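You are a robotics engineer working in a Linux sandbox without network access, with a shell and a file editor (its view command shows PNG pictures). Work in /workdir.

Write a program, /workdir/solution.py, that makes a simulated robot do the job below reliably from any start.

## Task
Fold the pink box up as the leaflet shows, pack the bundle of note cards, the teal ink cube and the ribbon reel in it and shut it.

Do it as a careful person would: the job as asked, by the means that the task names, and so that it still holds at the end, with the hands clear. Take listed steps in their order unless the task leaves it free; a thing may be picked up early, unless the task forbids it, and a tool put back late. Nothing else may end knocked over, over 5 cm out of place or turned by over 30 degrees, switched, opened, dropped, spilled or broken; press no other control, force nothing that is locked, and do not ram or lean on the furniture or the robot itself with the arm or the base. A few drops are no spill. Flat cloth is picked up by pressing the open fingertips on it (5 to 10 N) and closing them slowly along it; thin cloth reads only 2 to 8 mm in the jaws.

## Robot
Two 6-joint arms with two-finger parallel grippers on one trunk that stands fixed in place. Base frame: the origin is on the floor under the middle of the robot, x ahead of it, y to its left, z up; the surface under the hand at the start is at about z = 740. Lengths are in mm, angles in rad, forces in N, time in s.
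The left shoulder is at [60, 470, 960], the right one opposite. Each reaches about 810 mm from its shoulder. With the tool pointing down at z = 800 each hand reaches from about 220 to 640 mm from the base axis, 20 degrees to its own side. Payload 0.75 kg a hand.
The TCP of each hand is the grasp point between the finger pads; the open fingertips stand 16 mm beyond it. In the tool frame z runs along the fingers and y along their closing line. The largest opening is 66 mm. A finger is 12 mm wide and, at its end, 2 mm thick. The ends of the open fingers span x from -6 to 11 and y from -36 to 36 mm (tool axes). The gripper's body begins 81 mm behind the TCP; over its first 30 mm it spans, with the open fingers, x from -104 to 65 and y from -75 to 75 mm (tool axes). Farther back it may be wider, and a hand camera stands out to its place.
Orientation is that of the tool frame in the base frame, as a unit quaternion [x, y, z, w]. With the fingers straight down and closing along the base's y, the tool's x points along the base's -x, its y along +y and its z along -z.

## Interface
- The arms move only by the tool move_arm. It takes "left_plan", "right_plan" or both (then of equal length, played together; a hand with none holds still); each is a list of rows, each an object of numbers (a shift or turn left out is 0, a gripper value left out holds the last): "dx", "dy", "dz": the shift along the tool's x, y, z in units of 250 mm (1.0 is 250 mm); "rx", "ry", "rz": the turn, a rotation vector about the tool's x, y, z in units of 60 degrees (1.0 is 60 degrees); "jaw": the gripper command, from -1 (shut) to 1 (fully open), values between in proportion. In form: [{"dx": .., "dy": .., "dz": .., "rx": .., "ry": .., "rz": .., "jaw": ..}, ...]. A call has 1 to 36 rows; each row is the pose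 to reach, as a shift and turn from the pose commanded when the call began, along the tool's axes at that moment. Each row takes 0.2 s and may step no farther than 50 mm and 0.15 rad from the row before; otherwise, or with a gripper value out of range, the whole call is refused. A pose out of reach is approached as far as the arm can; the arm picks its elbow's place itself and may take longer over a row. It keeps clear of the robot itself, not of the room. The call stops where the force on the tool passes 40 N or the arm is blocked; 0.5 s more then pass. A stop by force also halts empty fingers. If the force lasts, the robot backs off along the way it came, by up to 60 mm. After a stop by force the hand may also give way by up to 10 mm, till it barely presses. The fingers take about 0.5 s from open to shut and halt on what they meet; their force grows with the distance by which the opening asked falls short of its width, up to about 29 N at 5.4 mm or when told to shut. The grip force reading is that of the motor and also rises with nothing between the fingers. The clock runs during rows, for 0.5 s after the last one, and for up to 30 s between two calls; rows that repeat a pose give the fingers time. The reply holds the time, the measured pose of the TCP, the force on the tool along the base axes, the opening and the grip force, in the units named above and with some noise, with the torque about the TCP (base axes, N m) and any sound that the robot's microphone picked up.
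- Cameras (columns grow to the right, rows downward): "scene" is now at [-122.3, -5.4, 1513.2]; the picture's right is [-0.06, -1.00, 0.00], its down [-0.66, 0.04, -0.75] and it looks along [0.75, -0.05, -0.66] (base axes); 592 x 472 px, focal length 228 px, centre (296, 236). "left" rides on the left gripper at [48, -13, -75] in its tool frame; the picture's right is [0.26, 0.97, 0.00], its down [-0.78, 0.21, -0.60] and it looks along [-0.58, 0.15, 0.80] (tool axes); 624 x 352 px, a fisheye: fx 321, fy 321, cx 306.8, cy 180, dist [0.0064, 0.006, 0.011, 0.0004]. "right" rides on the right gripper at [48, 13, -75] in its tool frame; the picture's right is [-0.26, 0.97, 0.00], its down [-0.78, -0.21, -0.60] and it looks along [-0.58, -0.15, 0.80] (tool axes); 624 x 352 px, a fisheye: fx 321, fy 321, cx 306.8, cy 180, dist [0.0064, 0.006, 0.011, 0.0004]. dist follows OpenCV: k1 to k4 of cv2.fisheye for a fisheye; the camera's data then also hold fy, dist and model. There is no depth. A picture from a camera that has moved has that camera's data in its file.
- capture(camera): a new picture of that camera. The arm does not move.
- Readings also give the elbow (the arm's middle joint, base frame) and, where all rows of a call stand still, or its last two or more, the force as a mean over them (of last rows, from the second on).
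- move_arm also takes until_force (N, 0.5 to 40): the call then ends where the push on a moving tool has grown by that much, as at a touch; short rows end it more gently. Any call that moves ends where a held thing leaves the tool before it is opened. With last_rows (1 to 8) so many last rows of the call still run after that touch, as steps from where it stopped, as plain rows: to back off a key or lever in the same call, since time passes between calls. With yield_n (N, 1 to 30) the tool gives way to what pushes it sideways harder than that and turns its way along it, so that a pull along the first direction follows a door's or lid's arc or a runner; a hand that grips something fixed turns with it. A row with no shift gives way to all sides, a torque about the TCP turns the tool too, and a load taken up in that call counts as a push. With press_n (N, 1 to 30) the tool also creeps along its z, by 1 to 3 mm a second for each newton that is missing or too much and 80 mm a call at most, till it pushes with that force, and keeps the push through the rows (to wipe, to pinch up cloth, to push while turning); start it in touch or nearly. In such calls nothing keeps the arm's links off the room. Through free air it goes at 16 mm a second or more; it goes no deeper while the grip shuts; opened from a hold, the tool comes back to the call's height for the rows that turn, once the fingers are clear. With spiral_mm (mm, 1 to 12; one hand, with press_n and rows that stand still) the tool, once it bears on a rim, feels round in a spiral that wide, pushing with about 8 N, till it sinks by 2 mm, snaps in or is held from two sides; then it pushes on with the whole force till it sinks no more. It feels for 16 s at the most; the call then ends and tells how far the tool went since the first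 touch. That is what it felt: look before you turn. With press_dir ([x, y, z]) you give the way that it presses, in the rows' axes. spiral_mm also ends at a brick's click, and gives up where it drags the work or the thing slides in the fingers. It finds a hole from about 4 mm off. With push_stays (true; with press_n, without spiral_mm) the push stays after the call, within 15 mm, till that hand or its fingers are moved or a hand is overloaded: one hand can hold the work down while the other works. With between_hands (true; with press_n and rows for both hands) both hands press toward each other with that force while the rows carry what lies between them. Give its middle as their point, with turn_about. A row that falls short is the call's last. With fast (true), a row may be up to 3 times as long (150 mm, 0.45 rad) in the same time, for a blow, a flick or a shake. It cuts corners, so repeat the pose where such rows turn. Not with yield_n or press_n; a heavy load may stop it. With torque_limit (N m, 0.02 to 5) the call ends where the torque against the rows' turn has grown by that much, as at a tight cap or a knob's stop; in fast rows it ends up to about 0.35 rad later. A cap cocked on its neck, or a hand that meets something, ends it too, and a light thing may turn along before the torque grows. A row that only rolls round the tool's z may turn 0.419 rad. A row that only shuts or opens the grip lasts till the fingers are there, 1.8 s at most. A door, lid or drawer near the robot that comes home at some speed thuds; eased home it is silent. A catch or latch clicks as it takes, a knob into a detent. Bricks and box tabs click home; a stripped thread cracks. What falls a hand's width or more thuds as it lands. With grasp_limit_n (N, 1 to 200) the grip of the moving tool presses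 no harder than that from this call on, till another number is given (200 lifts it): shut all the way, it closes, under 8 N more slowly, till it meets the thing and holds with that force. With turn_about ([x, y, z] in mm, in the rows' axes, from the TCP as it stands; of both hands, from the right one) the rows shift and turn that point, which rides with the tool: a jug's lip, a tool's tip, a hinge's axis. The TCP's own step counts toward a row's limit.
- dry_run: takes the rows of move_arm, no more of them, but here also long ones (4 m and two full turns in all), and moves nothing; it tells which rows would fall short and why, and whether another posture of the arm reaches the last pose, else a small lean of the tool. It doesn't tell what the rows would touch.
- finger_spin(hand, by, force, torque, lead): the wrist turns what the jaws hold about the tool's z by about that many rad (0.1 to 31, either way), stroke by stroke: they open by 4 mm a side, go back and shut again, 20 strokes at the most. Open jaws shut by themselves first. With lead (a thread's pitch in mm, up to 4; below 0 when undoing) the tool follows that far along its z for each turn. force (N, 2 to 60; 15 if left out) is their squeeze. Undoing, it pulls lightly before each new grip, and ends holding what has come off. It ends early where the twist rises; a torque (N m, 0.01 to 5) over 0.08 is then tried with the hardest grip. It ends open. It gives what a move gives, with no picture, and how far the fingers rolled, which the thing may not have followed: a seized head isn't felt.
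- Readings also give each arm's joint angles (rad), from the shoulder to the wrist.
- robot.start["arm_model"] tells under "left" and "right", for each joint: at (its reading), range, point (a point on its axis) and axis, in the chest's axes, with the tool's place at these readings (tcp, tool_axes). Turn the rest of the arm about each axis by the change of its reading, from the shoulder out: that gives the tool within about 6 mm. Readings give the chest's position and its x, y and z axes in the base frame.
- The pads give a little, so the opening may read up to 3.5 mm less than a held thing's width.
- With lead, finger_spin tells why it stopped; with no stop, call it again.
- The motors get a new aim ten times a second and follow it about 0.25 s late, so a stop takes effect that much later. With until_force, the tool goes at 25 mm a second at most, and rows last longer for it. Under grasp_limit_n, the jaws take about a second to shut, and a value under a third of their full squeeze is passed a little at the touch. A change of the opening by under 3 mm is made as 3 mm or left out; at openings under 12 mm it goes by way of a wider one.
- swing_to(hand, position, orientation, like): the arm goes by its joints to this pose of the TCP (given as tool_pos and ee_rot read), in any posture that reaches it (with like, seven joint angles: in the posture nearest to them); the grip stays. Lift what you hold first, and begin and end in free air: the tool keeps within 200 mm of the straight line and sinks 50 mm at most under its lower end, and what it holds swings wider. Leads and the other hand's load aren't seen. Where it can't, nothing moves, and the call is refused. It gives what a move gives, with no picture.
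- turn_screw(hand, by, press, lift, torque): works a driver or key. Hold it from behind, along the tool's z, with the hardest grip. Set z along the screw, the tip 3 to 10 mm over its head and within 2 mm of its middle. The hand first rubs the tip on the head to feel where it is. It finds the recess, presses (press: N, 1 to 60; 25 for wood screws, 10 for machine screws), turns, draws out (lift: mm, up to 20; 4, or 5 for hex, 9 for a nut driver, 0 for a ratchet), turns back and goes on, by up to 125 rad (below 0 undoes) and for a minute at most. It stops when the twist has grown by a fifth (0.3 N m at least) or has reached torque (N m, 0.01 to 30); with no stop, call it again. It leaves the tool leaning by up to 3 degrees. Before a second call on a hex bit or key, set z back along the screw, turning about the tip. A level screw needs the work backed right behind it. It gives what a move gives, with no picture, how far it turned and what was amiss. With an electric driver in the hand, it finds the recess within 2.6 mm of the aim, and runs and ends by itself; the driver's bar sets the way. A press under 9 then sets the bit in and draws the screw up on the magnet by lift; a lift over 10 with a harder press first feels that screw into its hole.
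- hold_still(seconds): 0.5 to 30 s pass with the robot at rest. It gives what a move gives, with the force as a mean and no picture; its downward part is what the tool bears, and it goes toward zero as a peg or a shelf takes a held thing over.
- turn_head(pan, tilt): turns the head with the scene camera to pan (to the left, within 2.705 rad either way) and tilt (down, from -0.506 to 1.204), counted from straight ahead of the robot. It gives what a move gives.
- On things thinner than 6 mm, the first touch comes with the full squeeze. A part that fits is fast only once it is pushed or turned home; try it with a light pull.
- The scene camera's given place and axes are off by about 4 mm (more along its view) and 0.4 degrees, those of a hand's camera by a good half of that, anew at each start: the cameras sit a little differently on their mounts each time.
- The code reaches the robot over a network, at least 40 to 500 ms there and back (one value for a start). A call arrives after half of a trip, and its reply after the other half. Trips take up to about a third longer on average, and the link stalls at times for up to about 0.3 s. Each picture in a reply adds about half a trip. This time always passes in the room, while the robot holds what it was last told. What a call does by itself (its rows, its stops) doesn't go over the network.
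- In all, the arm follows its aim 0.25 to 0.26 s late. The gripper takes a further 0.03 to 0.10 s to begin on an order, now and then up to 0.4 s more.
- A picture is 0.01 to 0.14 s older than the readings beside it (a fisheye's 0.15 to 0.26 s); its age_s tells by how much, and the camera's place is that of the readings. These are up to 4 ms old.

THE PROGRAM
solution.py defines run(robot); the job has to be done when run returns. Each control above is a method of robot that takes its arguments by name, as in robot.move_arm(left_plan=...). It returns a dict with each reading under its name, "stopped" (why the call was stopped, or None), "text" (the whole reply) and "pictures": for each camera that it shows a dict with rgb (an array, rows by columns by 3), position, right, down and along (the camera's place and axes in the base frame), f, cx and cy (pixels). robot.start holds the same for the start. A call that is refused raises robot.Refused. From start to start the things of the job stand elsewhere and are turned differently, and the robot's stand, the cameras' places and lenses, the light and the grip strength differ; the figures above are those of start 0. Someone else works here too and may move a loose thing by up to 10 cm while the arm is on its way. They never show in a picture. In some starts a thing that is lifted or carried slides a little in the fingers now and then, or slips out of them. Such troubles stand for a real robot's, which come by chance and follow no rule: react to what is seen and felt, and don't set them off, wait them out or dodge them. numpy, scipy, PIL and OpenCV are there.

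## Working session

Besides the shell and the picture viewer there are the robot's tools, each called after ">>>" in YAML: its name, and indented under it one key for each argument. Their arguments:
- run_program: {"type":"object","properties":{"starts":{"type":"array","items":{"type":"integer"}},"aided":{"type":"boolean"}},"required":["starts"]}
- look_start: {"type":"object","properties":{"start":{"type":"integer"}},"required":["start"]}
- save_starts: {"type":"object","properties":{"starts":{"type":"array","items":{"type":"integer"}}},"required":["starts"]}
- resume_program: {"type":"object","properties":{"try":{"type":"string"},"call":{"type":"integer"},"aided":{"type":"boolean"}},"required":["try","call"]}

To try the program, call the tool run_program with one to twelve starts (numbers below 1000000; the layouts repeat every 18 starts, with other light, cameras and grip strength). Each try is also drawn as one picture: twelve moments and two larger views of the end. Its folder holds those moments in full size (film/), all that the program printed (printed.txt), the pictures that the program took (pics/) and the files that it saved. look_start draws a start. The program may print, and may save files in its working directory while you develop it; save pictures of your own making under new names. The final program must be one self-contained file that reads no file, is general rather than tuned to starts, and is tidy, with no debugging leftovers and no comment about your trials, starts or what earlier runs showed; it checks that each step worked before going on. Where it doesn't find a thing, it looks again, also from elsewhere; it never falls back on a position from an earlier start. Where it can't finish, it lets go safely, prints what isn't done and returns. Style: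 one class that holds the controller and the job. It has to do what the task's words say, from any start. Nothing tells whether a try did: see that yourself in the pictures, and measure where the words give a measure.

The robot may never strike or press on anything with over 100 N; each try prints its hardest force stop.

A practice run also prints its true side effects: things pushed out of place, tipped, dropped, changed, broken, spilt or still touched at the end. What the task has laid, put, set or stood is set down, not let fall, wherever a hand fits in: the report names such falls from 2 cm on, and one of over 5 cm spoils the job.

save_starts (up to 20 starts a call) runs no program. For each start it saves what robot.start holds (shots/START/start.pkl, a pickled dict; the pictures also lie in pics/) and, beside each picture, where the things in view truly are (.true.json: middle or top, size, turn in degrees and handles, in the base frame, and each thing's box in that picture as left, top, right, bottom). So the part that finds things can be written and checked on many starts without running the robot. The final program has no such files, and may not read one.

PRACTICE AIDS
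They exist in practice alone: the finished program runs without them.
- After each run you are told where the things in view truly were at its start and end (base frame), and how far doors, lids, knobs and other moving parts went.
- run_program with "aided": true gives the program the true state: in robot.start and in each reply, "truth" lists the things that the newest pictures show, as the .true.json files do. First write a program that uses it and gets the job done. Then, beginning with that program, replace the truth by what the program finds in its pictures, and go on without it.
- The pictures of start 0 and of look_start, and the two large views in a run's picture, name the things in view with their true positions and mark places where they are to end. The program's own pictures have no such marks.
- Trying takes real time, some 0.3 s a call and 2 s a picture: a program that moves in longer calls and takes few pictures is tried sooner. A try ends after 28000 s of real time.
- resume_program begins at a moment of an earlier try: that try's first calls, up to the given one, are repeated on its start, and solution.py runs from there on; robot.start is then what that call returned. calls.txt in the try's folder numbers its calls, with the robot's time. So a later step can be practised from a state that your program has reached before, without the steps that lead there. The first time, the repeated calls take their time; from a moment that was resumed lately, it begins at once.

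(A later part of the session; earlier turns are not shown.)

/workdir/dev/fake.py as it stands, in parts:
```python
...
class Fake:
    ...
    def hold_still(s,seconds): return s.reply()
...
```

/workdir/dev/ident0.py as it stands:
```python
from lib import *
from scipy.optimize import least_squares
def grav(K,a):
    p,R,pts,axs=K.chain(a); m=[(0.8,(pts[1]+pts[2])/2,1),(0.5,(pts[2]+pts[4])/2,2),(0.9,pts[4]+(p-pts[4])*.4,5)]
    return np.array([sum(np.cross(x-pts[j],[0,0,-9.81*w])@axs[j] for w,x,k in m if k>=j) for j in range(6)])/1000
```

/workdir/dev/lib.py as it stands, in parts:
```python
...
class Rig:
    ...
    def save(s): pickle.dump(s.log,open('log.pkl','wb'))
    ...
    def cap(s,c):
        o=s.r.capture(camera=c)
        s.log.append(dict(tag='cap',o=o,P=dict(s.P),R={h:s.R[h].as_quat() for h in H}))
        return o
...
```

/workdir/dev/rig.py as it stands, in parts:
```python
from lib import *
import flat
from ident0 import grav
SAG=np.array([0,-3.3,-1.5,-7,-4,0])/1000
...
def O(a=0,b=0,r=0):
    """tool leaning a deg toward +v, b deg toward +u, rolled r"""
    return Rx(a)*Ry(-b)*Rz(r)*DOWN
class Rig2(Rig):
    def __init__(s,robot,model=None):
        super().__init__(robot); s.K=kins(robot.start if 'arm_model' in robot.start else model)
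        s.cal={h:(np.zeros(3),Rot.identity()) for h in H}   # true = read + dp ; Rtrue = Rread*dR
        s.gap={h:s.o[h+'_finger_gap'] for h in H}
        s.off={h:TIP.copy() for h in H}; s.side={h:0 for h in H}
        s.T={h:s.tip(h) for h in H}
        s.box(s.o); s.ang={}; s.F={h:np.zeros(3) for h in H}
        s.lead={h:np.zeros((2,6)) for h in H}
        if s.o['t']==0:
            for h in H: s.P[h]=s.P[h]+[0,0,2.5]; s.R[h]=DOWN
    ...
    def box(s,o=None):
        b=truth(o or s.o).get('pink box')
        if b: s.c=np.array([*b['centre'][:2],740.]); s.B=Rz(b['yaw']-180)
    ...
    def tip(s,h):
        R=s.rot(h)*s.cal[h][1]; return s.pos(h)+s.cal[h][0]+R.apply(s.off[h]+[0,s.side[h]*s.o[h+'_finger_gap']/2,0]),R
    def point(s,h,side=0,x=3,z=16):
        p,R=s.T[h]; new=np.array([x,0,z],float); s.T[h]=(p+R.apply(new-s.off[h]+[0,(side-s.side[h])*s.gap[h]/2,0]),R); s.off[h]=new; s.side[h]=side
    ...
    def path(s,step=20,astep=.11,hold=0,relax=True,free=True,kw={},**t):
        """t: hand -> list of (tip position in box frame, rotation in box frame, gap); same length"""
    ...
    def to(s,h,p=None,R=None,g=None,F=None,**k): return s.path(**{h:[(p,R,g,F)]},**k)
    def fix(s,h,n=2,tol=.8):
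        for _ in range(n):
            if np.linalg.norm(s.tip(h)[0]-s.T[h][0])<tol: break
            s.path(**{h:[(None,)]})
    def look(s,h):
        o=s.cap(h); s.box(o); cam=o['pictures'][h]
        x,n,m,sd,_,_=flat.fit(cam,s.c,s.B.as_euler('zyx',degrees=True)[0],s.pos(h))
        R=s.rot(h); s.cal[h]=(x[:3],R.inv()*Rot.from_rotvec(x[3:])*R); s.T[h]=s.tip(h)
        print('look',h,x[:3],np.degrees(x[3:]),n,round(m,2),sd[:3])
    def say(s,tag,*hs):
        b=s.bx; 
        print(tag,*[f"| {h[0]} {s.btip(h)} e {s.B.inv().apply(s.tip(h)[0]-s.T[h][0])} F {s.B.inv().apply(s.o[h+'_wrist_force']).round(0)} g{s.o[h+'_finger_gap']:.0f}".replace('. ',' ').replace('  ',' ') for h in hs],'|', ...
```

```bash
cd /workdir; python3 - <<'E'
s=open('dev/rig.py').read()
s=s.replace("s.ang={};","s.ang=collections.defaultdict(float);").replace("import flat\n","import flat,collections\n")
open('dev/rig.py','w').write(s)
E
cat > solution.py <<'E'
import sys; sys.path.insert(0,'/workdir/dev')
from rig import *
def run(robot):
    g=Rig2(robot)
    try: job(g)
    finally: g.save()
V=-20
Z=(0,0,0)
def job(g):
    l,r=H
    g.path(left=[((-30,170,200),O(-20,0,-90),0)],right=[((90,V-30,110),O(0,0,90),66)])
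    g.look(r)
    out=-1 if O(0,0,90).apply([0,1,0])[0]<0 else 1
    def tips():
        p,R=g.tip(r); y=R.apply([0,out,0])*g.o['right_finger_gap']/2
        return p[2]+y[2]-740,p[2]-y[2]-740
    zo,zi,b0=-3,0,-2.3
    for rate in (.8,1.1):
        g.point(r,side=-out); g.box()
        g.to(r,(83,V,15),O(0,b0,90),66,F=Z); g.fix(r)
        g.to(r,(83,V,zi),O(0,b0,90),F=(0,0,-18),step=3)
        g.point(r,side=0); g.off[r]=np.array([3,-out*31.,16]); p,R=g.T[r]; g.T[r]=(p+R.apply([0,-out*31,0]),R)
        g.to(r,g=0,hold=4,kw=dict(grasp_limit_n=6))
        for a in (0,3,6,9,12,15,18,22,26,30,35,40,45,50,55):
            P=min(20,7+rate*a)
            g.to(r,R=O(0,b0+a,90),relax=False,kw=dict(grasp_limit_n=P)); o=g.o
            print(P,a,np.round(np.array(tips())-[zo,zi],1),'gap',o['right_finger_gap'],'grip',o['right_gripper_force'],'ls',g.ang['ls'],'F',o['right_wrist_force'],o['right_wrist_torque'][1],g.bx['centre'])
            if a==0: g.cap(r)
            if o['right_finger_gap']<50: break
        g.cap(r)
        g.to(r,g=66,hold=2,kw=dict(grasp_limit_n=200)); g.say('open',r)
        g.to(r,(87,V,10),F=Z); g.say('up',r)
        g.to(r,(87,V,70)); g.say('up',r)
        if g.ang['ls']>5: break
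    g.to(r,(87,V,70),O(0,0,90)); g.cap(r)
E
python3 dev/fake.py 1|tail -1
```

```text
fake done 25 calls 34 s
```

>>> run_program:
  starts: [1]
  aided: true

```text
start 1: the program ran to its end; ended at 45 s after 32 calls; force stops 0; side effects: none; picture: runs/023_start1/film.png
truly, at the start (base frame, mm): pink box middle [363.0, -120.0, 741.0], turned -170.0 degrees; bundle of note cards middle [412.0, 209.0, 757.0], turned 92.0 degrees; pink box inside top [364.0, -122.0, 743.0], turned -170.0 degrees; teal ink cube middle [504.0, 212.0, 757.0], turned 92.0 degrees; ribbon reel middle [580.0, 215.0, 757.0], turned 92.0 degrees; pink box front wall middle [344.0, -14.0, 741.0], turned to -0.0 degrees (shut 90.0, open 0.0); pink box right side middle [247.0, -141.0, 741.0], turned to 0.0 degrees (shut 90.0, open 0.0); pink box wall top middle [339.0, 16.0, 741.0], turned to -0.0 degrees (shut 90.0, open 0.0); pink box back wall middle [383.0, -227.0, 741.0], turned to -0.0 degrees (shut 90.0, open 0.0); pink box right front ear middle [228.0, -36.0, 741.0], turned to -0.0 degrees (shut 90.0, open 0.0); pink box left side middle [480.0, -99.0, 741.0], turned to 0.0 degrees (shut 90.0, open 0.0); pink box inner wall middle [334.0, 45.0, 741.0], turned to -0.0 degrees (shut 90.0, open 0.0); pink box right back ear middle [266.0, -247.0, 741.0], turned to 0.0 degrees (shut 90.0, open 0.0); pink box left front ear middle [460.0, 7.0, 741.0], turned to -0.0 degrees (shut 90.0, open 0.0); pink box left back ear middle [499.0, -205.0, 741.0], turned to 0.0 degrees (shut 90.0, open 0.0); pink box lid middle [401.0, -328.0, 741.0], turned to 0.0 degrees (shut 90.0, open 0.0)
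truly, at the end (base frame, mm): pink box middle [348.0, -125.0, 741.0], turned -169.0 degrees; bundle of note cards middle [412.0, 209.0, 757.0], turned 92.0 degrees; pink box inside top [349.0, -127.0, 743.0], turned -169.0 degrees; teal ink cube middle [504.0, 212.0, 757.0], turned 92.0 degrees; ribbon reel middle [580.0, 215.0, 757.0], turned 92.0 degrees; pink box left side middle [464.0, -102.0, 742.0], turned to 0.2 degrees (shut 90.0, open 0.0); pink box left back ear middle [485.0, -207.0, 742.0], turned to 0.1 degrees (shut 90.0, open 0.0); pink box left front ear middle [443.0, 4.0, 742.0], turned to 0.1 degrees (shut 90.0, open 0.0); pink box back wall middle [369.0, -231.0, 742.0], turned to 0.0 degrees (shut 90.0, open 0.0); pink box front wall middle [327.0, -19.0, 742.0], turned to 0.2 degrees (shut 90.0, open 0.0); pink box left lid wing middle [495.0, -315.0, 742.0], turned to 0.0 degrees (shut 90.0, open 0.0); pink box wall top middle [321.0, 11.0, 742.0], turned to -0.0 degrees (shut 90.0, open 0.0); pink box inner wall middle [316.0, 39.0, 742.0], turned to -0.0 degrees (shut 90.0, open 0.0); pink box lid middle [389.0, -332.0, 742.0], turned to -0.0 degrees (shut 90.0, open 0.0); pink box right front ear middle [212.0, -42.0, 742.0], turned to 0.2 degrees (shut 90.0, open 0.0); pink box right side middle [232.0, -148.0, 742.0], turned to 0.0 degrees (shut 90.0, open 0.0)
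truly, parts that move: pink box front wall turns from 90 (shut) to 0 (open) degrees: -0 at the start, -0 to 0.2 on the way, 0.2 at the end; pink box right side turns from 90 (shut) to 0 (open) degrees: 0 at the start, 0 to 0 on the way, 0 at the end; pink box wall top turns from 90 (shut) to 0 (open) degrees: -0 at the start, -0 to -0 on the way, -0 at the end; pink box back wall turns from 90 (shut) to 0 (open) degrees: -0 at the start, -0 to 0.1 on the way, 0 at the end; pink box right front ear turns from 90 (shut) to 0 (open) degrees: -0 at the start, -0 to 0.2 on the way, 0.2 at the end; pink box left side turns from 90 (shut) to 0 (open) degrees: 0 at the start, 0 to 11.6 on the way, 0.2 at the end; pink box inner wall turns from 90 (shut) to 0 (open) degrees: -0 at the start, -0 to -0 on the way, -0 at the end; pink box right back ear turns from 90 (shut) to 0 (open) degrees: 0 at the start, 0 to 0.1 on the way, 0.1 at the end
look right [-3.1  1.9 -2.6] [-0.3  0.7 -1.1] 102 0.06 [1. 2. 1.]
7.0 0 [1.5 1.4] gap 60.4 grip 5.8 ls 0.1 F [-13.6, -10.3, 10.9] 0.0 [366.0, -120.0, 741.0]
9.4 3 [ 3.1 -0.1] gap 60.1 grip 7.6 ls 3.4 F [13.4, 9.5, 7.0] 0.81 [366.0, -120.0, 741.0]
11.8 6 [ 4.5 -1.7] gap 49.8 grip 10.2 ls 5.8 F [13.4, 10.9, 6.3] 0.71 [362.0, -120.0, 741.0]
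open | r [ 85.8 -22.2  0.1] e [ 0.8 -2.2 0.1] F [ 2 -0 13.] g65 | 356 -122 741 11  
up | r [ 87.2 -18  12.5] e [0.2 2 2.5] F [-6 -3 -1.] g66 | 355 -122 742 11  
up | r [ 87 -20.9 70.3] e [-0 -0.9 0.3] F [ 1 0 -2.] g66 | 355 -122 742 11  
7.0 0 [1.1 0.9] gap 59.4 grip 6.9 ls 0.1 F [-16.4, -13.0, 22.5] 0.32 [357.0, -122.0, 741.0]
10.3 3 [3.2 0.1] gap 59.4 grip 8.0 ls 3.5 F [13.3, 9.9, 8.0] 0.88 [357.0, -122.0, 741.0]
13.600000000000001 6 [ 4.8 -1.4] gap 50.2 grip 6.9 ls 5.8 F [15.0, 12.2, 4.9] 0.6 [354.0, -123.0, 741.0]
16.9 9 [ 5.6 -3.2] gap 50.2 grip 14.8 ls 8.7 F [14.9, 12.3, 5.3] 0.64 [354.0, -123.0, 741.0]
20 12 [ 6.8 -4.4] gap 49.8 grip 17.8 ls 11.6 F [13.3, 10.6, 6.2] 0.72 [354.0, -123.0, 741.0]
open | r [ 86 -21.8  0.5] e [ 1 -1.8 0.6] F [-3 -2 13.] g65 | 350 -124 741 11  
up | r [ 87.8 -20.3 12.1] e [ 0.8 -0.3 2.1] F [-9 -6 -1.] g66 | 348 -125 741 11  
up | r [ 86.9 -19.5 69.2] e [-0.1 0.5 -0.8] F [-6 -3 -3.] g66 | 348 -125 741 11
```

```bash
cd /workdir; sed -i "s/o\['right_finger_gap'\]<50/o['right_finger_gap']<42/; s/for rate in (.8,1.1)/for rate in (.8,.5)/; s/-out\*31/-out*27/g" solution.py
```

```text
(no output)
```

>>> run_program:
  starts: [1]
  aided: true

```text
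start 1: the program ran to its end; ended at 45 s after 32 calls; force stops 0; side effects: none; picture: runs/024_start1/film.png
truly, at the start (base frame, mm): pink box middle [363.0, -120.0, 741.0], turned -170.0 degrees; bundle of note cards middle [412.0, 209.0, 757.0], turned 92.0 degrees; pink box inside top [364.0, -122.0, 743.0], turned -170.0 degrees; teal ink cube middle [504.0, 212.0, 757.0], turned 92.0 degrees; ribbon reel middle [580.0, 215.0, 757.0], turned 92.0 degrees; pink box front wall middle [344.0, -14.0, 741.0], turned to -0.0 degrees (shut 90.0, open 0.0); pink box right side middle [247.0, -141.0, 741.0], turned to 0.0 degrees (shut 90.0, open 0.0); pink box wall top middle [339.0, 16.0, 741.0], turned to -0.0 degrees (shut 90.0, open 0.0); pink box back wall middle [383.0, -227.0, 741.0], turned to -0.0 degrees (shut 90.0, open 0.0); pink box right front ear middle [228.0, -36.0, 741.0], turned to -0.0 degrees (shut 90.0, open 0.0); pink box left side middle [480.0, -99.0, 741.0], turned to 0.0 degrees (shut 90.0, open 0.0); pink box inner wall middle [334.0, 45.0, 741.0], turned to -0.0 degrees (shut 90.0, open 0.0); pink box right back ear middle [266.0, -247.0, 741.0], turned to 0.0 degrees (shut 90.0, open 0.0); pink box left front ear middle [460.0, 7.0, 741.0], turned to -0.0 degrees (shut 90.0, open 0.0); pink box left back ear middle [499.0, -205.0, 741.0], turned to 0.0 degrees (shut 90.0, open 0.0); pink box lid middle [401.0, -328.0, 741.0], turned to 0.0 degrees (shut 90.0, open 0.0)
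truly, at the end (base frame, mm): pink box middle [339.0, -125.0, 741.0], turned -170.0 degrees; bundle of note cards middle [412.0, 209.0, 757.0], turned 92.0 degrees; pink box inside top [339.0, -127.0, 743.0], turned -170.0 degrees; teal ink cube middle [504.0, 212.0, 757.0], turned 92.0 degrees; ribbon reel middle [580.0, 215.0, 757.0], turned 92.0 degrees; pink box left side middle [455.0, -104.0, 742.0], turned to 0.4 degrees (shut 90.0, open 0.0); pink box left back ear middle [475.0, -210.0, 742.0], turned to 0.2 degrees (shut 90.0, open 0.0); pink box left front ear middle [436.0, 2.0, 742.0], turned to 0.5 degrees (shut 90.0, open 0.0); pink box back wall middle [359.0, -232.0, 741.0], turned to 0.0 degrees (shut 90.0, open 0.0); pink box front wall middle [320.0, -19.0, 742.0], turned to 0.1 degrees (shut 90.0, open 0.0); pink box left lid wing middle [483.0, -317.0, 742.0], turned to 0.0 degrees (shut 90.0, open 0.0); pink box wall top middle [314.0, 11.0, 742.0], turned to -0.0 degrees (shut 90.0, open 0.0); pink box inner wall middle [309.0, 40.0, 742.0], turned to 0.0 degrees (shut 90.0, open 0.0); pink box lid middle [377.0, -333.0, 741.0], turned to -0.0 degrees (shut 90.0, open 0.0); pink box right front ear middle [204.0, -40.0, 742.0], turned to 0.2 degrees (shut 90.0, open 0.0); pink box right side middle [223.0, -146.0, 742.0], turned to 0.0 degrees (shut 90.0, open 0.0)
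truly, parts that move: pink box front wall turns from 90 (shut) to 0 (open) degrees: -0 at the start, -0 to 0.4 on the way, 0.1 at the end; pink box right side turns from 90 (shut) to 0 (open) degrees: 0 at the start, 0 to 0 on the way, 0 at the end; pink box wall top turns from 90 (shut) to 0 (open) degrees: -0 at the start, -0 to -0 on the way, -0 at the end; pink box back wall turns from 90 (shut) to 0 (open) degrees: -0 at the start, -0 to 0.1 on the way, 0 at the end; pink box right front ear turns from 90 (shut) to 0 (open) degrees: -0 at the start, -0 to 0.2 on the way, 0.2 at the end; pink box left side turns from 90 (shut) to 0 (open) degrees: 0 at the start, 0 to 6.9 on the way, 0.4 at the end; pink box inner wall turns from 90 (shut) to 0 (open) degrees: -0 at the start, -0 to -0 on the way, 0 at the end; pink box right back ear turns from 90 (shut) to 0 (open) degrees: 0 at the start, 0 to 0.1 on the way, 0.1 at the end
look right [-3.1  1.9 -2.6] [-0.3  0.7 -1.1] 102 0.06 [1. 2. 1.]
7.0 0 [1.6 1.2] gap 58.1 grip 6.4 ls 0.3 F [-5.3, -5.8, 8.1] 0.49 [366.0, -119.0, 741.0]
9.4 3 [ 3.2 -0.1] gap 57.8 grip 7.8 ls 3.5 F [12.1, 8.7, 6.5] 0.66 [366.0, -119.0, 741.0]
11.8 6 [ 4.8 -1.3] gap 50.8 grip 6.6 ls 6.1 F [12.6, 10.4, 6.2] 0.59 [363.0, -120.0, 741.0]
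14.2 9 [ 4.3 -2.2] gap 30.4 grip 0.1 ls -0.0 F [2.8, 1.3, 1.4] 0.05 [363.0, -120.0, 742.0]
open | r [ 90.3 -22.7  1.2] e [ 1.3 -2.7 1.4] F [-2 -3 12.] g65 | 349 -122 741 10  
up | r [ 88.1 -19.9 13.8] e [1.1 0.1 3.8] F [ 3 1 -1.] g66 | 346 -123 741 10  
up | r [ 87.8 -19  70.5] e [0.8 1 0.5] F [ 2 1 -2.] g66 | 346 -123 741 10  
7.0 0 [1.1 0.9] gap 60.7 grip 5.5 ls 0.1 F [-14.9, -12.8, 15.1] 0.06 [348.0, -122.0, 741.0]
8.5 3 [ 3.2 -0.2] gap 60.4 grip 5.2 ls 3.5 F [10.7, 7.9, 8.1] 0.9 [348.0, -122.0, 741.0]
10.0 6 [ 5.1 -1.2] gap 60.1 grip 8.8 ls 6.9 F [12.2, 9.4, 8.2] 0.89 [348.0, -122.0, 741.0]
11.5 9 [ 5.6 -2.6] gap 48.8 grip 0.3 ls 0.4 F [9.7, 8.3, 7.8] 0.57 [346.0, -122.0, 741.0]
13.0 12 [ 3.9 -3.6] gap 28.4 grip 0.2 ls 0.4 F [7.7, 7.7, 2.3] 0.33 [354.0, -119.0, 741.0]
open | r [ 94.5 -22.4  1.4] e [ 5.5 -2.4 1.6] F [ 7 1 12.] g65 | 346 -123 741 10  
up | r [ 87.6 -18.9 11.4] e [0.6 1.1 1.4] F [ 1 0 -2.] g66 | 339 -125 741 10  
up | r [ 85.5 -20.3 68.9] e [-1.5 -0.3 -1.1] F [-7 -3 -4.] g66 | 339 -125 741 10
```

```bash
cd /workdir; cat > solution.py <<'E'
import sys; sys.path.insert(0,'/workdir/dev')
from rig import *
def run(robot):
    g=Rig2(robot)
    try: job(g)
    finally: g.save()
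V=-20
Z=(0,0,0)
def job(g):
    l,r=H
    g.path(left=[((-30,170,200),O(-20,0,-90),0)],right=[((90,V-30,110),O(0,0,90),66)])
    g.look(r)
    out=-1 if O(0,0,90).apply([0,1,0])[0]<0 else 1
    def tips():
        p,R=g.tip(r); y=R.apply([0,out,0])*g.o['right_finger_gap']/2
        return p[2]+y[2]-740,p[2]-y[2]-740
    zo,zi=-3,0
    for b0,P in ((-2,15),(-1.5,15),(-2.5,20)):
        g.point(r,side=-out); g.box()
        g.to(r,(85,V,15),O(0,b0,90),66,F=Z); g.fix(r)
        g.to(r,(85,V,zi),O(0,b0,90),F=(0,0,-8),step=3); print(np.round(np.array(tips())-[zo,zi],1))
        g.point(r,side=0); g.off[r]=np.array([3,-out*25.,16]); p,R=g.T[r]; g.T[r]=(p+R.apply([0,-out*25,0]),R)
        g.to(r,g=0,hold=5,kw=dict(grasp_limit_n=P))
        g.to(r,F=(0,0,-15))
        for a in (0,3,6,9,12,15,18,22,26,30,35,40,45,50,55):
            g.to(r,R=O(0,b0+a,90),relax=False); o=g.o
            print(P,a,np.round(np.array(tips())-[zo,zi],1),'gap',o['right_finger_gap'],'grip',o['right_gripper_force'],'ls',g.ang['ls'],'F',o['right_wrist_force'],o['right_wrist_torque'][1],g.bx['centre'])
            if a==0: g.cap(r)
            if o['right_finger_gap']<42: break
        g.cap(r)
        g.to(r,g=66,hold=2,kw=dict(grasp_limit_n=200)); g.say('open',r)
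        g.to(r,(87,V,10),F=Z); g.say('up',r)
        g.to(r,(87,V,70)); g.say('up',r)
        if g.ang['ls']>5: break
    g.to(r,(87,V,70),O(0,0,90)); g.cap(r)
E
python3 dev/fake.py 1|tail -1
```

```text
fake done 39 calls 53 s
```

>>> run_program:
  starts: [1]
  aided: true

```text
start 1: the program ran to its end; ended at 59 s after 41 calls; force stops 0; side effects: none; picture: runs/025_start1/film.png
truly, at the start (base frame, mm): pink box middle [363.0, -120.0, 741.0], turned -170.0 degrees; bundle of note cards middle [412.0, 209.0, 757.0], turned 92.0 degrees; pink box inside top [364.0, -122.0, 743.0], turned -170.0 degrees; teal ink cube middle [504.0, 212.0, 757.0], turned 92.0 degrees; ribbon reel middle [580.0, 215.0, 757.0], turned 92.0 degrees; pink box front wall middle [344.0, -14.0, 741.0], turned to -0.0 degrees (shut 90.0, open 0.0); pink box right side middle [247.0, -141.0, 741.0], turned to 0.0 degrees (shut 90.0, open 0.0); pink box wall top middle [339.0, 16.0, 741.0], turned to -0.0 degrees (shut 90.0, open 0.0); pink box back wall middle [383.0, -227.0, 741.0], turned to -0.0 degrees (shut 90.0, open 0.0); pink box right front ear middle [228.0, -36.0, 741.0], turned to -0.0 degrees (shut 90.0, open 0.0); pink box left side middle [480.0, -99.0, 741.0], turned to 0.0 degrees (shut 90.0, open 0.0); pink box inner wall middle [334.0, 45.0, 741.0], turned to -0.0 degrees (shut 90.0, open 0.0); pink box right back ear middle [266.0, -247.0, 741.0], turned to 0.0 degrees (shut 90.0, open 0.0); pink box left front ear middle [460.0, 7.0, 741.0], turned to -0.0 degrees (shut 90.0, open 0.0); pink box left back ear middle [499.0, -205.0, 741.0], turned to 0.0 degrees (shut 90.0, open 0.0); pink box lid middle [401.0, -328.0, 741.0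], turned to 0.0 degrees (shut 90.0, open 0.0)
truly, at the end (base frame, mm): pink box middle [267.0, -141.0, 741.0], turned -169.0 degrees; bundle of note cards middle [412.0, 209.0, 757.0], turned 92.0 degrees; pink box inside top [267.0, -143.0, 743.0], turned -169.0 degrees; teal ink cube middle [504.0, 212.0, 757.0], turned 92.0 degrees; ribbon reel middle [580.0, 215.0, 757.0], turned 92.0 degrees; pink box left side middle [383.0, -118.0, 741.0], turned to -0.0 degrees (shut 90.0, open 0.0); pink box left back ear middle [403.0, -224.0, 742.0], turned to 1.0 degrees (shut 90.0, open 0.0); pink box left front ear middle [361.0, -13.0, 742.0], turned to 0.5 degrees (shut 90.0, open 0.0); pink box back wall middle [288.0, -247.0, 741.0], turned to -0.0 degrees (shut 90.0, open 0.0); pink box front wall middle [246.0, -35.0, 742.0], turned to 0.0 degrees (shut 90.0, open 0.0); pink box left lid wing middle [414.0, -331.0, 742.0], turned to 0.1 degrees (shut 90.0, open 0.0); pink box inner wall middle [234.0, 23.0, 742.0], turned to 0.0 degrees (shut 90.0, open 0.0); pink box wall top middle [240.0, -6.0, 742.0], turned to 0.0 degrees (shut 90.0, open 0.0); pink box lid middle [308.0, -348.0, 741.0], turned to 0.0 degrees (shut 90.0, open 0.0); pink box right side middle [151.0, -164.0, 742.0], turned to 0.0 degrees (shut 90.0, open 0.0); pink box right back ear middle [172.0, -270.0, 742.0], turned to 0.2 degrees (shut 90.0, open 0.0)
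truly, parts that move: pink box front wall turns from 90 (shut) to 0 (open) degrees: -0 at the start, -0 to 0.3 on the way, 0 at the end; pink box right side turns from 90 (shut) to 0 (open) degrees: 0 at the start, 0 to 0 on the way, 0 at the end; pink box wall top turns from 90 (shut) to 0 (open) degrees: -0 at the start, -0 to -0 on the way, 0 at the end; pink box back wall turns from 90 (shut) to 0 (open) degrees: -0 at the start, -0 to 0.1 on the way, -0 at the end; pink box right front ear turns from 90 (shut) to 0 (open) degrees: -0 at the start, -0 to -0 on the way, 0 at the end; pink box left side turns from 90 (shut) to 0 (open) degrees: 0 at the start, -0.2 to 1.7 on the way, -0 at the end; pink box inner wall turns from 90 (shut) to 0 (open) degrees: -0 at the start, -0 to -0 on the way, 0 at the end; pink box right back ear turns from 90 (shut) to 0 (open) degrees: 0 at the start, 0 to 0.2 on the way, 0.2 at the end
look right [-3.1  1.9 -2.6] [-0.3  0.7 -1.1] 102 0.06 [1. 2. 1.]
[1.8 1.2]
15 0 [3.8 0.8] gap 0.0 grip 6.9 ls -0.2 F [14.3, 9.2, 7.4] 0.17 [342.0, -125.0, 742.0]
open | r [ 94.4 -21.8 -0.2] e [ 1.4 -1.8 0.1] F [3 2 6.] g65 | 317 -130 741 11  lbe=1
up | r [ 88.1 -18.8 13.9] e [1.1 1.2 3.9] F [-10 -6 -1.] g66 | 314 -131 742 11  lbe=1
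up | r [ 88.2 -18.5 71.7] e [1.2 1.5 1.7] F [15 9 -0.] g66 | 314 -131 742 11  lbe=1
[1.9 1.1]
15 0 [2.4 0.7] gap 49.5 grip 14.7 ls 1.1 F [-10.1, -9.3, 14.7] 0.27 [315.0, -130.0, 741.0]
15 3 [ 3.3 -0.5] gap 29.0 grip 0.9 ls 0.0 F [8.3, 8.9, 1.9] 0.16 [312.0, -131.0, 741.0]
open | r [ 93.5 -21.7  0.5] e [ 0.5 -1.7 0.7] F [6 3 9.] g66 | 299 -134 741 11  lbe=1
up | r [ 87.3 -19.3 13.1] e [0.3 0.7 3.1] F [ 3 2 -2.] g66 | 297 -135 741 11  lbe=1
up | r [ 86.4 -20.2 69.2] e [-0.6 -0.2 -0.8] F [-6 -4 -2.] g66 | 297 -135 741 11  lbe=1
[1.7 1.8]
20 0 [3.7 0.7] gap 0.0 grip 23.5 ls -0.1 F [2.9, -0.8, 17.9] 0.23 [277.0, -139.0, 742.0]
open | r [ 95.5 -22.5 -0.4] e [ 2.5 -2.5 -0.1] F [ 1 -1 9.] g65 | 270 -140 741 11  lbe=1
up | r [ 86.6 -19.1 10.5] e [-0.4 0.9 0.5] F [-6 -4 -2.] g66 | 267 -141 741 11  lbe=1
up | r [ 86.4 -19.8 69.9] e [-0.6 0.2 -0.1] F [ 3 2 -2.] g66 | 267 -141 741 11  lbe=1
```

```bash
cd /workdir; cat > solution.py <<'E'
import sys; sys.path.insert(0,'/workdir/dev')
from rig import *
def run(robot):
    g=Rig2(robot)
    try: job(g)
    finally: g.save()
U=-116
def arc(a,r): return (U,78.2+r*np.cos(np.radians(a)),1.5+r*np.sin(np.radians(a)))
def rad(a,f): return (0,-f*np.cos(np.radians(a)),-f*np.sin(np.radians(a)))
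Z=(0,0,0)
def job(g):
    l,r=H
    RL=O(-6,0,0); RR=O(40,0,90)
    g.path(left=[((-100,130,110),RL,66)],right=[((-60,-90,110),RR,0)])
    g.look(l); g.look(r)
    g.to(r,(-70,-30,14)); g.fix(r)
    g.to(r,(-70,-30,5),F=(0,0,-15),step=4); g.say('hold',r)
    g.point(l,side=1)
    g.to(l,(U,147,12)); g.fix(l); g.say('l',l)
    C=dict(free=False,relax=False)
    g.to(l,(U,147,-2),F=(0,0,-4),step=3,**C); g.say('down',l)
    g.to(l,(U,139.5,-2),F=(0,-5,-4),step=3,**C); g.say('push',l)
    for a in (5,10,15,20,25,30,40,50):
        g.to(l,arc(a,61.3),F=rad(a-10,5),step=3,**C); g.say(a,l)
    g.cap(l)
    g.to(l,np.add(arc(50,61),(0,30,-10)),F=Z,step=5); g.say('rel',l)
    g.to(l,(U,150,6),O(-20,0,0))
    for a in (60,90,105,120,135,150):
        g.path(left=[(arc(b,48),) for b in range(15,a+1,15)],step=5); g.say(a,l)
        g.path(left=[(arc(b,48),) for b in range(a,14,-15)],step=10); g.say('rel',l)
    g.cap(l)
    g.r.hold_still(seconds=20); g.to(l); g.say('later',l)
E
python3 dev/fake.py 4|tail -1
```

```text
fake done 36 calls 88 s
```

>>> run_program:
  starts: [4]
  aided: true

```text
start 4: the program ran to its end; ended at 115 s after 38 calls; force stops 0; side effects: order box is still touched; picture: runs/026_start4/film.png
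truly, at the start (base frame, mm): pink box middle [409.0, -77.0, 741.0], turned -179.0 degrees; bundle of note cards middle [350.0, 214.0, 757.0], turned 105.0 degrees; pink box inside top [409.0, -79.0, 743.0], turned -179.0 degrees; teal ink cube middle [439.0, 238.0, 757.0], turned 105.0 degrees; ribbon reel middle [512.0, 258.0, 757.0], turned 105.0 degrees; folded yellow t-shirt middle [431.0, 461.0, 792.0], turned -90.0 degrees; folded yellow t-shirt middle [437.0, 455.0, 771.0], turned -89.0 degrees; order board middle [425.0, 235.0, 744.0], turned 105.0 degrees; pink box right side middle [291.0, -79.0, 741.0], turned to 0.0 degrees (shut 90.0, open 0.0); pink box right front ear middle [289.0, 28.0, 741.0], turned to -0.0 degrees (shut 90.0, open 0.0); folded yellow t-shirt middle [440.0, 459.0, 750.0], turned -91.0 degrees; pink box front wall middle [407.0, 31.0, 741.0], turned to -0.0 degrees (shut 90.0, open 0.0); pink box right back ear middle [293.0, -187.0, 741.0], turned to 0.0 degrees (shut 90.0, open 0.0); pink box wall top middle [406.0, 61.0, 741.0], turned to -0.0 degrees (shut 90.0, open 0.0); pink box inner wall middle [406.0, 91.0, 741.0], turned to -0.0 degrees (shut 90.0, open 0.0); pink box back wall middle [411.0, -185.0, 741.0], turned to -0.0 degrees (shut 90.0, open 0.0)
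truly, at the end (base frame, mm): pink box middle [410.0, -77.0, 741.0], turned -179.0 degrees; bundle of note cards middle [350.0, 214.0, 757.0], turned 105.0 degrees; pink box inside top [410.0, -79.0, 743.0], turned -179.0 degrees; teal ink cube middle [439.0, 238.0, 757.0], turned 105.0 degrees; ribbon reel middle [512.0, 258.0, 757.0], turned 105.0 degrees; pink box right front ear middle [290.0, 28.0, 742.0], turned to -0.0 degrees (shut 90.0, open 0.0); pink box right side middle [292.0, -79.0, 742.0], turned to 0.1 degrees (shut 90.0, open 0.0); pink box right back ear middle [294.0, -187.0, 742.0], turned to 0.1 degrees (shut 90.0, open 0.0); pink box back wall middle [412.0, -185.0, 741.0], turned to 0.1 degrees (shut 90.0, open 0.0); pink box front wall middle [408.0, 31.0, 742.0], turned to 0.0 degrees (shut 90.0, open 0.0); pink box wall top middle [408.0, 61.0, 742.0], turned to -0.0 degrees (shut 90.0, open 0.0); pink box inner wall middle [407.0, 90.0, 742.0], turned to -0.0 degrees (shut 90.0, open 0.0); pink box right lid wing middle [307.0, -294.0, 741.0], turned to 0.0 degrees (shut 90.0, open 0.0); pink box lid middle [414.0, -288.0, 742.0], turned to -0.0 degrees (shut 90.0, open 0.0); pink box left side middle [528.0, -75.0, 742.0], turned to -0.0 degrees (shut 90.0, open 0.0); pink box left back ear middle [530.0, -183.0, 742.0], turned to 0.0 degrees (shut 90.0, open 0.0)
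truly, parts that move: pink box right side turns from 90 (shut) to 0 (open) degrees: 0 at the start, 0 to 0.1 on the way, 0.1 at the end; pink box right front ear turns from 90 (shut) to 0 (open) degrees: -0 at the start, -0 to 9.6 on the way, -0 at the end; pink box front wall turns from 90 (shut) to 0 (open) degrees: -0 at the start, -0 to -0 on the way, 0 at the end; pink box right back ear turns from 90 (shut) to 0 (open) degrees: 0 at the start, 0 to 0.1 on the way, 0.1 at the end; pink box wall top turns from 90 (shut) to 0 (open) degrees: -0 at the start, -0 to -0 on the way, -0 at the end; pink box inner wall turns from 90 (shut) to 0 (open) degrees: -0 at the start, -0 to -0 on the way, -0 at the end; pink box back wall turns from 90 (shut) to 0 (open) degrees: -0 at the start, -0 to 0.1 on the way, 0.1 at the end; pink box right lid wing turns from 90 (shut) to 0 (open) degrees: 0 at the start, 0 to 0 on the way, 0 at the end
look left [ 0.5 -4.  -1.9] [-1.2 -0.6 -3.6] 100 0.07 [0.4 0.5 0.7]
look right [-0.  -0.8 -4.2] [-0.9 -0.7  0.3] 118 0.06 [1.  1.6 0.4]
hold | r [-72 -31.6  5.1] e [-2 -1.6 0.1] F [-2 -1 10.] g0 | 409 -76 741 1  
l | l [-116.3 148  13.1] e [-0.3 1  1.1] F [-1 3 1.] g66 | 409 -76 741 1  
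down | l [-117.3 147.8  -2 ] e [-1.3 0.8 -0 ] F [ 0 2 13.] g66 | 409 -76 741 1  
push | l [-116.3 140.4  -2.1] e [-0.3 0.9 -0.1] F [-6 18 10.] g66 | 409 -76 741 1  
5 | l [-118.7 137.2  8.7] e [-2.7 -2.1 1.8] F [-1 5 -8.] g66 | 409 -76 741 1  rfe=10
10 | l [-116.4 134.8  16.1] e [-0.4 -3.8 3.9] F [ 4 -8 -7.] g66 | 409 -76 741 1  
15 | l [-116.3 132  20.6] e [-0.3 -5.4 3.3] F [-1 1 -8.] g66 | 409 -76 741 1  
20 | l [-116.4 129.6  27.8] e [-0.4 -6.2 5.3] F [ 4 -7 -6.] g66 | 409 -76 741 1  
25 | l [-117.3 130  28.2] e [-1.3 -3.7 0.8] F [-0 1 -7.] g66 | 409 -76 741 1  
30 | l [-117.4 127.8  33.6] e [-1.4 -3.5 1.4] F [-1 1 -8.] g66 | 409 -76 741 1  
40 | l [-118.5 122.1  39.5] e [-2.5 -3.1 -1.5] F [-6 14 2.] g66 | 409 -76 741 1  
50 | l [-118.5 116  45.4] e [-2.5 -1.6 -3.1] F [-4 10 1.] g66 | 409 -76 741 1  
rel | l [-116.1 147.2  40.9] e [-0.1 -0.2 2.7] F [-5 8 -0.] g66 | 409 -76 741 1  
60 | l [-117.7 101.6  42.4] e [-1.7 -0.6 -0.7] F [ 2 -4 0.] g66 | 409 -76 741 1  
rel | l [-115.2 124.7  13.6] e [ 0.8 0.2 -0.3] F [ 5 -7 -1.] g66 | 409 -76 741 1  
90 | l [-116.1  79.4  48.3] e [-0.1 1.2 -1.2] F [-1 3 -2.] g66 | 409 -76 741 1  
rel | l [-115.7 124.1  13.4] e [ 0.3 -0.5 -0.6] F [-0 0 -2.] g66 | 409 -76 741 1  
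105 | l [-115.7  65.7  48 ] e [ 0.3 -0.1 0.1] F [ 1 -4 -1.] g66 | 409 -76 741 1  
rel | l [-116  125.8  14.2] e [0 1.2 0.3] F [ 2 -2 -2.] g66 | 409 -76 741 1  
120 | l [-116.2  54.5  42 ] e [-0.2 0.3 -1 ] F [ 4 -6 -1.] g66 | 409 -76 741 1  
rel | l [-116  124.9  13.9] e [-0  0.4 0 ] F [ 2 -1 -2.] g66 | 409 -76 741 1  
135 | l [-116.2  44.3  34.3] e [-0.2 0.1 -1.1] F [ 1 -1 -1.] g66 | 409 -76 741 1  
rel | l [-115.9 123.8  15.6] e [ 0.1 -0.8 1.6] F [ 3 -5 -2.] g66 | 409 -76 741 1  
150 | l [-116  37.9  26.1] e [0 1.2 0.6] F [ 2 -4 -0.] g66 | 410 -77 741 1  
rel | l [-115.9 124.2  14.6] e [ 0.1 -0.3 0.7] F [ 1 -3 -2.] g66 | 410 -77 741 1  
later | l [-115.8 124  15.9] e [ 0.2 -0.6 1.9] F [ 1 -2 -2.] g66 | 410 -77 741 1
```

```bash
cd /workdir; cat > solution.py <<'E'
import sys; sys.path.insert(0,'/workdir/dev')
from rig import *
def run(robot):
    g=Rig2(robot)
    try: job(g)
    finally: g.save()
U=0
def arc(a,r,c=-110): return (U,c-r*np.cos(np.radians(a)),1.5+r*np.sin(np.radians(a)))
def rad(a,f): return (0,f*np.cos(np.radians(a)),-f*np.sin(np.radians(a)))
Z=(0,0,0)
def job(g):
    l,r=H
    RL=O(-45,0,-90); RR=O(6,0,0)
    g.path(left=[((0,70,120),RL,0)],right=[((0,-290,110),RR,66)])
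    g.look(l); g.look(r)
    g.to(l,(0,15,14)); g.fix(l)
    g.to(l,(0,15,6),F=(0,0,-20),step=4); g.say('hold',l)
    g.point(r,side=-1)
    g.to(r,(U,-341,12)); g.fix(r); g.say('r',r)
    C=dict(free=False,relax=False)
    g.to(r,(U,-341,0),F=(0,0,-3),step=3,**C); g.say('down',r)
    g.to(r,(U,-333,0),F=(0,4,-3),step=3,**C); g.say('push',r)
    for a in (2,4,6,9,12,15,20,25,30,35,40,45,50,55,60):
        g.to(r,arc(a,223),O(6-a*.7,0,0),F=rad(a,4),step=5,**C); g.say(a,r)
    g.cap(r)
    g.to(r,np.add(arc(60,223),(0,-30,30)),F=Z,step=5); g.say('rel',r)
    g.r.hold_still(seconds=20); g.to(r); g.say('later',r)
E
python3 dev/fake.py 4|tail -1
```

```text
fake done 29 calls 45 s
```

>>> run_program:
  starts: [4]
  aided: true

```text
start 4: the program ran to its end; ended at 71 s after 31 calls; force stops 0; side effects: order box is still touched; picture: runs/027_start4/film.png
truly, at the start (base frame, mm): pink box middle [409.0, -77.0, 741.0], turned -179.0 degrees; bundle of note cards middle [350.0, 214.0, 757.0], turned 105.0 degrees; pink box inside top [409.0, -79.0, 743.0], turned -179.0 degrees; teal ink cube middle [439.0, 238.0, 757.0], turned 105.0 degrees; ribbon reel middle [512.0, 258.0, 757.0], turned 105.0 degrees; folded yellow t-shirt middle [431.0, 461.0, 792.0], turned -90.0 degrees; folded yellow t-shirt middle [437.0, 455.0, 771.0], turned -89.0 degrees; order board middle [425.0, 235.0, 744.0], turned 105.0 degrees; pink box right side middle [291.0, -79.0, 741.0], turned to 0.0 degrees (shut 90.0, open 0.0); pink box right front ear middle [289.0, 28.0, 741.0], turned to -0.0 degrees (shut 90.0, open 0.0); folded yellow t-shirt middle [440.0, 459.0, 750.0], turned -91.0 degrees; pink box front wall middle [407.0, 31.0, 741.0],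 turned to -0.0 degrees (shut 90.0, open 0.0); pink box right back ear middle [293.0, -187.0, 741.0], turned to 0.0 degrees (shut 90.0, open 0.0); pink box wall top middle [406.0, 61.0, 741.0], turned to -0.0 degrees (shut 90.0, open 0.0); pink box inner wall middle [406.0, 91.0, 741.0], turned to -0.0 degrees (shut 90.0, open 0.0); pink box back wall middle [411.0, -185.0, 741.0], turned to -0.0 degrees (shut 90.0, open 0.0)
truly, at the end (base frame, mm): pink box middle [410.0, -77.0, 741.0], turned -179.0 degrees; bundle of note cards middle [350.0, 214.0, 757.0], turned 105.0 degrees; pink box inside top [410.0, -79.0, 743.0], turned -179.0 degrees; teal ink cube middle [439.0, 238.0, 757.0], turned 105.0 degrees; ribbon reel middle [512.0, 258.0, 757.0], turned 105.0 degrees; pink box front wall middle [407.0, 31.0, 742.0], turned to 0.1 degrees (shut 90.0, open 0.0); pink box wall top middle [407.0, 61.0, 742.0], turned to -0.0 degrees (shut 90.0, open 0.0); pink box left side middle [528.0, -74.0, 742.0], turned to 0.0 degrees (shut 90.0, open 0.0); pink box right side middle [292.0, -80.0, 742.0], turned to 0.0 degrees (shut 90.0, open 0.0); pink box inner wall middle [406.0, 91.0, 742.0], turned to -0.0 degrees (shut 90.0, open 0.0); pink box left front ear middle [525.0, 33.0, 742.0], turned to 0.1 degrees (shut 90.0, open 0.0); pink box right front ear middle [289.0, 28.0, 742.0], turned to 0.1 degrees (shut 90.0, open 0.0); pink box back wall middle [412.0, -185.0, 741.0], turned to 0.0 degrees (shut 90.0, open 0.0); pink box left back ear middle [530.0, -182.0, 742.0], turned to 0.0 degrees (shut 90.0, open 0.0); pink box right back ear middle [294.0, -187.0, 742.0], turned to 0.0 degrees (shut 90.0, open 0.0); pink box lid middle [415.0, -288.0, 743.0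], turned to 1.1 degrees (shut 90.0, open 0.0)
truly, parts that move: pink box right side turns from 90 (shut) to 0 (open) degrees: 0 at the start, 0 to 0 on the way, 0 at the end; pink box right front ear turns from 90 (shut) to 0 (open) degrees: -0 at the start, -0 to 0.1 on the way, 0.1 at the end; pink box front wall turns from 90 (shut) to 0 (open) degrees: -0 at the start, -0 to 0.1 on the way, 0.1 at the end; pink box right back ear turns from 90 (shut) to 0 (open) degrees: 0 at the start, 0 to 0 on the way, 0 at the end; pink box wall top turns from 90 (shut) to 0 (open) degrees: -0 at the start, -0 to -0 on the way, -0 at the end; pink box inner wall turns from 90 (shut) to 0 (open) degrees: -0 at the start, -0 to -0 on the way, -0 at the end; pink box back wall turns from 90 (shut) to 0 (open) degrees: -0 at the start, -0 to 9 on the way, 0 at the end; pink box lid flap turns from 90 (shut) to 0 (open) degrees: 0 at the start, 0 to 4.6 on the way, 0.6 at the end
look left [-3.4 -6.5 -0.7] [ 0.1 -3.5 -1.8] 140 0.06 [0.8 0.8 0.3]
look right [-1.3 -2.4 -2.2] [-0.5 -0.7  0.5] 55 0.05 [3.2 1.8 4.3]
hold | l [-0.8 17.1 6.6] e [-0.8 2.1 0.6] F [ 1 2 18.] g0 | 409 -77 741 1  
r | r [ -1.2 -340.9  12.4] e [-1.2 0.1 0.4] F [-4 -1 -4.] g66 | 409 -77 741 1  
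down | r [  1.3 -339.6  0.2] e [1.3 1.4 0.2] F [-2 0 4.] g66 | 409 -77 741 1  
push | r [ -1.8 -334.7  -0.9] e [-1.8 -1.7 -0.9] F [-10 -9  4.] g66 | 409 -77 741 1  
2 | r [ -1.4 -334.8  10 ] e [-1.4 -1.9 0.7] F [ -2 -9 -11.] g66 | 409 -77 741 1  l=2
4 | r [ -1 -334.2  19 ] e [-1 -1.8 1.9] F [-2 -9 -9.] g66 | 409 -77 741 1  l=3
6 | r [ -0.9 -333.5  25.5] e [-0.9 -1.7 0.7] F [ -3 -7 -10.] g66 | 409 -77 741 1  l=4
9 | r [ -0.7 -331.7  37.6] e [-0.7 -1.5 1.2] F [-3 -7 -9.] g66 | 409 -77 741 1  lf=1 l=6 bw=4
12 | r [ -0.5 -329.7  48.8] e [-0.5 -1.5 0.9] F [-2 -8 -9.] g66 | 409 -77 741 1  lf=2 l=8 bw=5
15 | r [ -0.3 -326.8  60.8] e [-0.3 -1.4 1.6] F [-2 -6 -8.] g66 | 409 -77 741 1  lf=2 l=10 bw=6
20 | r [ -0.4 -320.5  79.5] e [-0.4 -1  1.8] F [ 0 -8 -8.] g66 | 410 -77 741 1  lf=4 l=13 bw=8
25 | r [  0.2 -313.2  97 ] e [ 0.2 -1.1 1.3] F [-2 -7 -6.] g66 | 410 -77 741 1  lf=5 l=17 bw=9
30 | r [ -0.2 -297.3 111.7] e [-0.2 5.9 -1.3] F [-11 -6  0.] g66 | 410 -77 741 1  lf=1 l=1
35 | r [ -1.2 -287.6 127.4] e [-1.2 5.1 -2 ] F [-10 -7  0.] g66 | 410 -77 741 1  lf=1 l=1
40 | r [ -1.4 -275.4 142.6] e [-1.4 5.5 -2.3] F [-10 -8  0.] g66 | 410 -77 741 1  lf=1 l=1
45 | r [ -1.7 -262.9 157 ] e [-1.7 4.8 -2.2] F [-12 -9 -1.] g66 | 410 -77 741 1  lf=1 l=1
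50 | r [ -1.4 -248.7 170.4] e [-1.4 4.7 -2 ] F [-11 -9 -1.] g66 | 410 -77 741 1  lf=1 l=1
55 | r [ -1.5 -234.4 181.7] e [-1.5 3.5 -2.5] F [-11 -11 -1.] g66 | 410 -77 741 1  lf=1 l=1
60 | r [ -0.4 -217.4 192.8] e [-0.4 4.1 -1.8] F [-11 -11 -0.] g66 | 410 -77 741 1  lf=1 l=1
rel | r [  0.4 -252.6 226.2] e [ 0.4 -1.1 1.6] F [-2 -1 -2.] g66 | 410 -77 741 1  lf=1 l=1
later | r [  1.2 -251.9 227.7] e [ 1.2 -0.4 3.1] F [-9 -7 -4.] g66 | 410 -77 741 1  lf=1 l=1
```

```bash
cd /workdir; cat > solution.py <<'E'
import sys; sys.path.insert(0,'/workdir/dev')
from rig import *
def run(robot):
    g=Rig2(robot)
    try: job(g)
    finally: g.save()
V=-30
Z=(0,0,0)
def job(g):
    l,r=H
    g.path(left=[((-30,170,200),O(-20,0,-90),0)],right=[((90,V-30,110),O(0,0,90),66)])
    g.look(r)
    out=-1 if O(0,0,90).apply([0,1,0])[0]<0 else 1
    def tips():
        p,R=g.tip(r); y=R.apply([0,out,0])*g.o['right_finger_gap']/2
        return p[2]+y[2]-740,p[2]-y[2]-740
    def show(*a):
        o=g.o; print(*a,np.round(np.array(tips()),1),'gap',o['right_finger_gap'],'grip',o['right_gripper_force'],'ls',g.ang['ls'],'F',np.round(o['right_wrist_force']),g.B.inv().apply(o['right_wrist_torque'])[1].round(2),*g.bx['centre'][:2])
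    g.point(r,side=-out); g.box()
    g.to(r,(83,V,15),O(0,-5,90),66,F=Z); g.fix(r)
    for b in np.arange(-5,1.1,.5):
        g.to(r,(83,V,-3),O(0,b,90),F=(0,0,-24),step=3,relax=False); show(b)
    b0=-2.3
    g.to(r,R=O(0,b0,90),relax=False); show(b0)
    g.point(r,side=0); g.off[r]=np.array([3,-out*30.,16]); p,R=g.T[r]; g.T[r]=(p+R.apply([0,-out*30,0]),R)
    g.to(r,g=0,hold=4,kw=dict(grasp_limit_n=5))
    for a in (0,3,6,9,12,15,18,21,24,27,30,35,40,45,50,55):
        P=min(15,5+.5*a)
        g.to(r,R=O(0,b0+a,90),relax=False,kw=dict(grasp_limit_n=P)); show(P,a)
        if g.o['right_finger_gap']<42: break
    g.cap(r)
    g.to(r,g=66,hold=2,kw=dict(grasp_limit_n=200)); g.say('open',r)
    g.to(r,(87,V,10),F=Z); g.say('up',r)
    g.to(r,(87,V,70)); g.say('up',r)
    g.to(r,(87,V,70),O(0,0,90)); g.cap(r)
E
python3 dev/fake.py 1|tail -1
```

```text
fake done 26 calls 33 s
```

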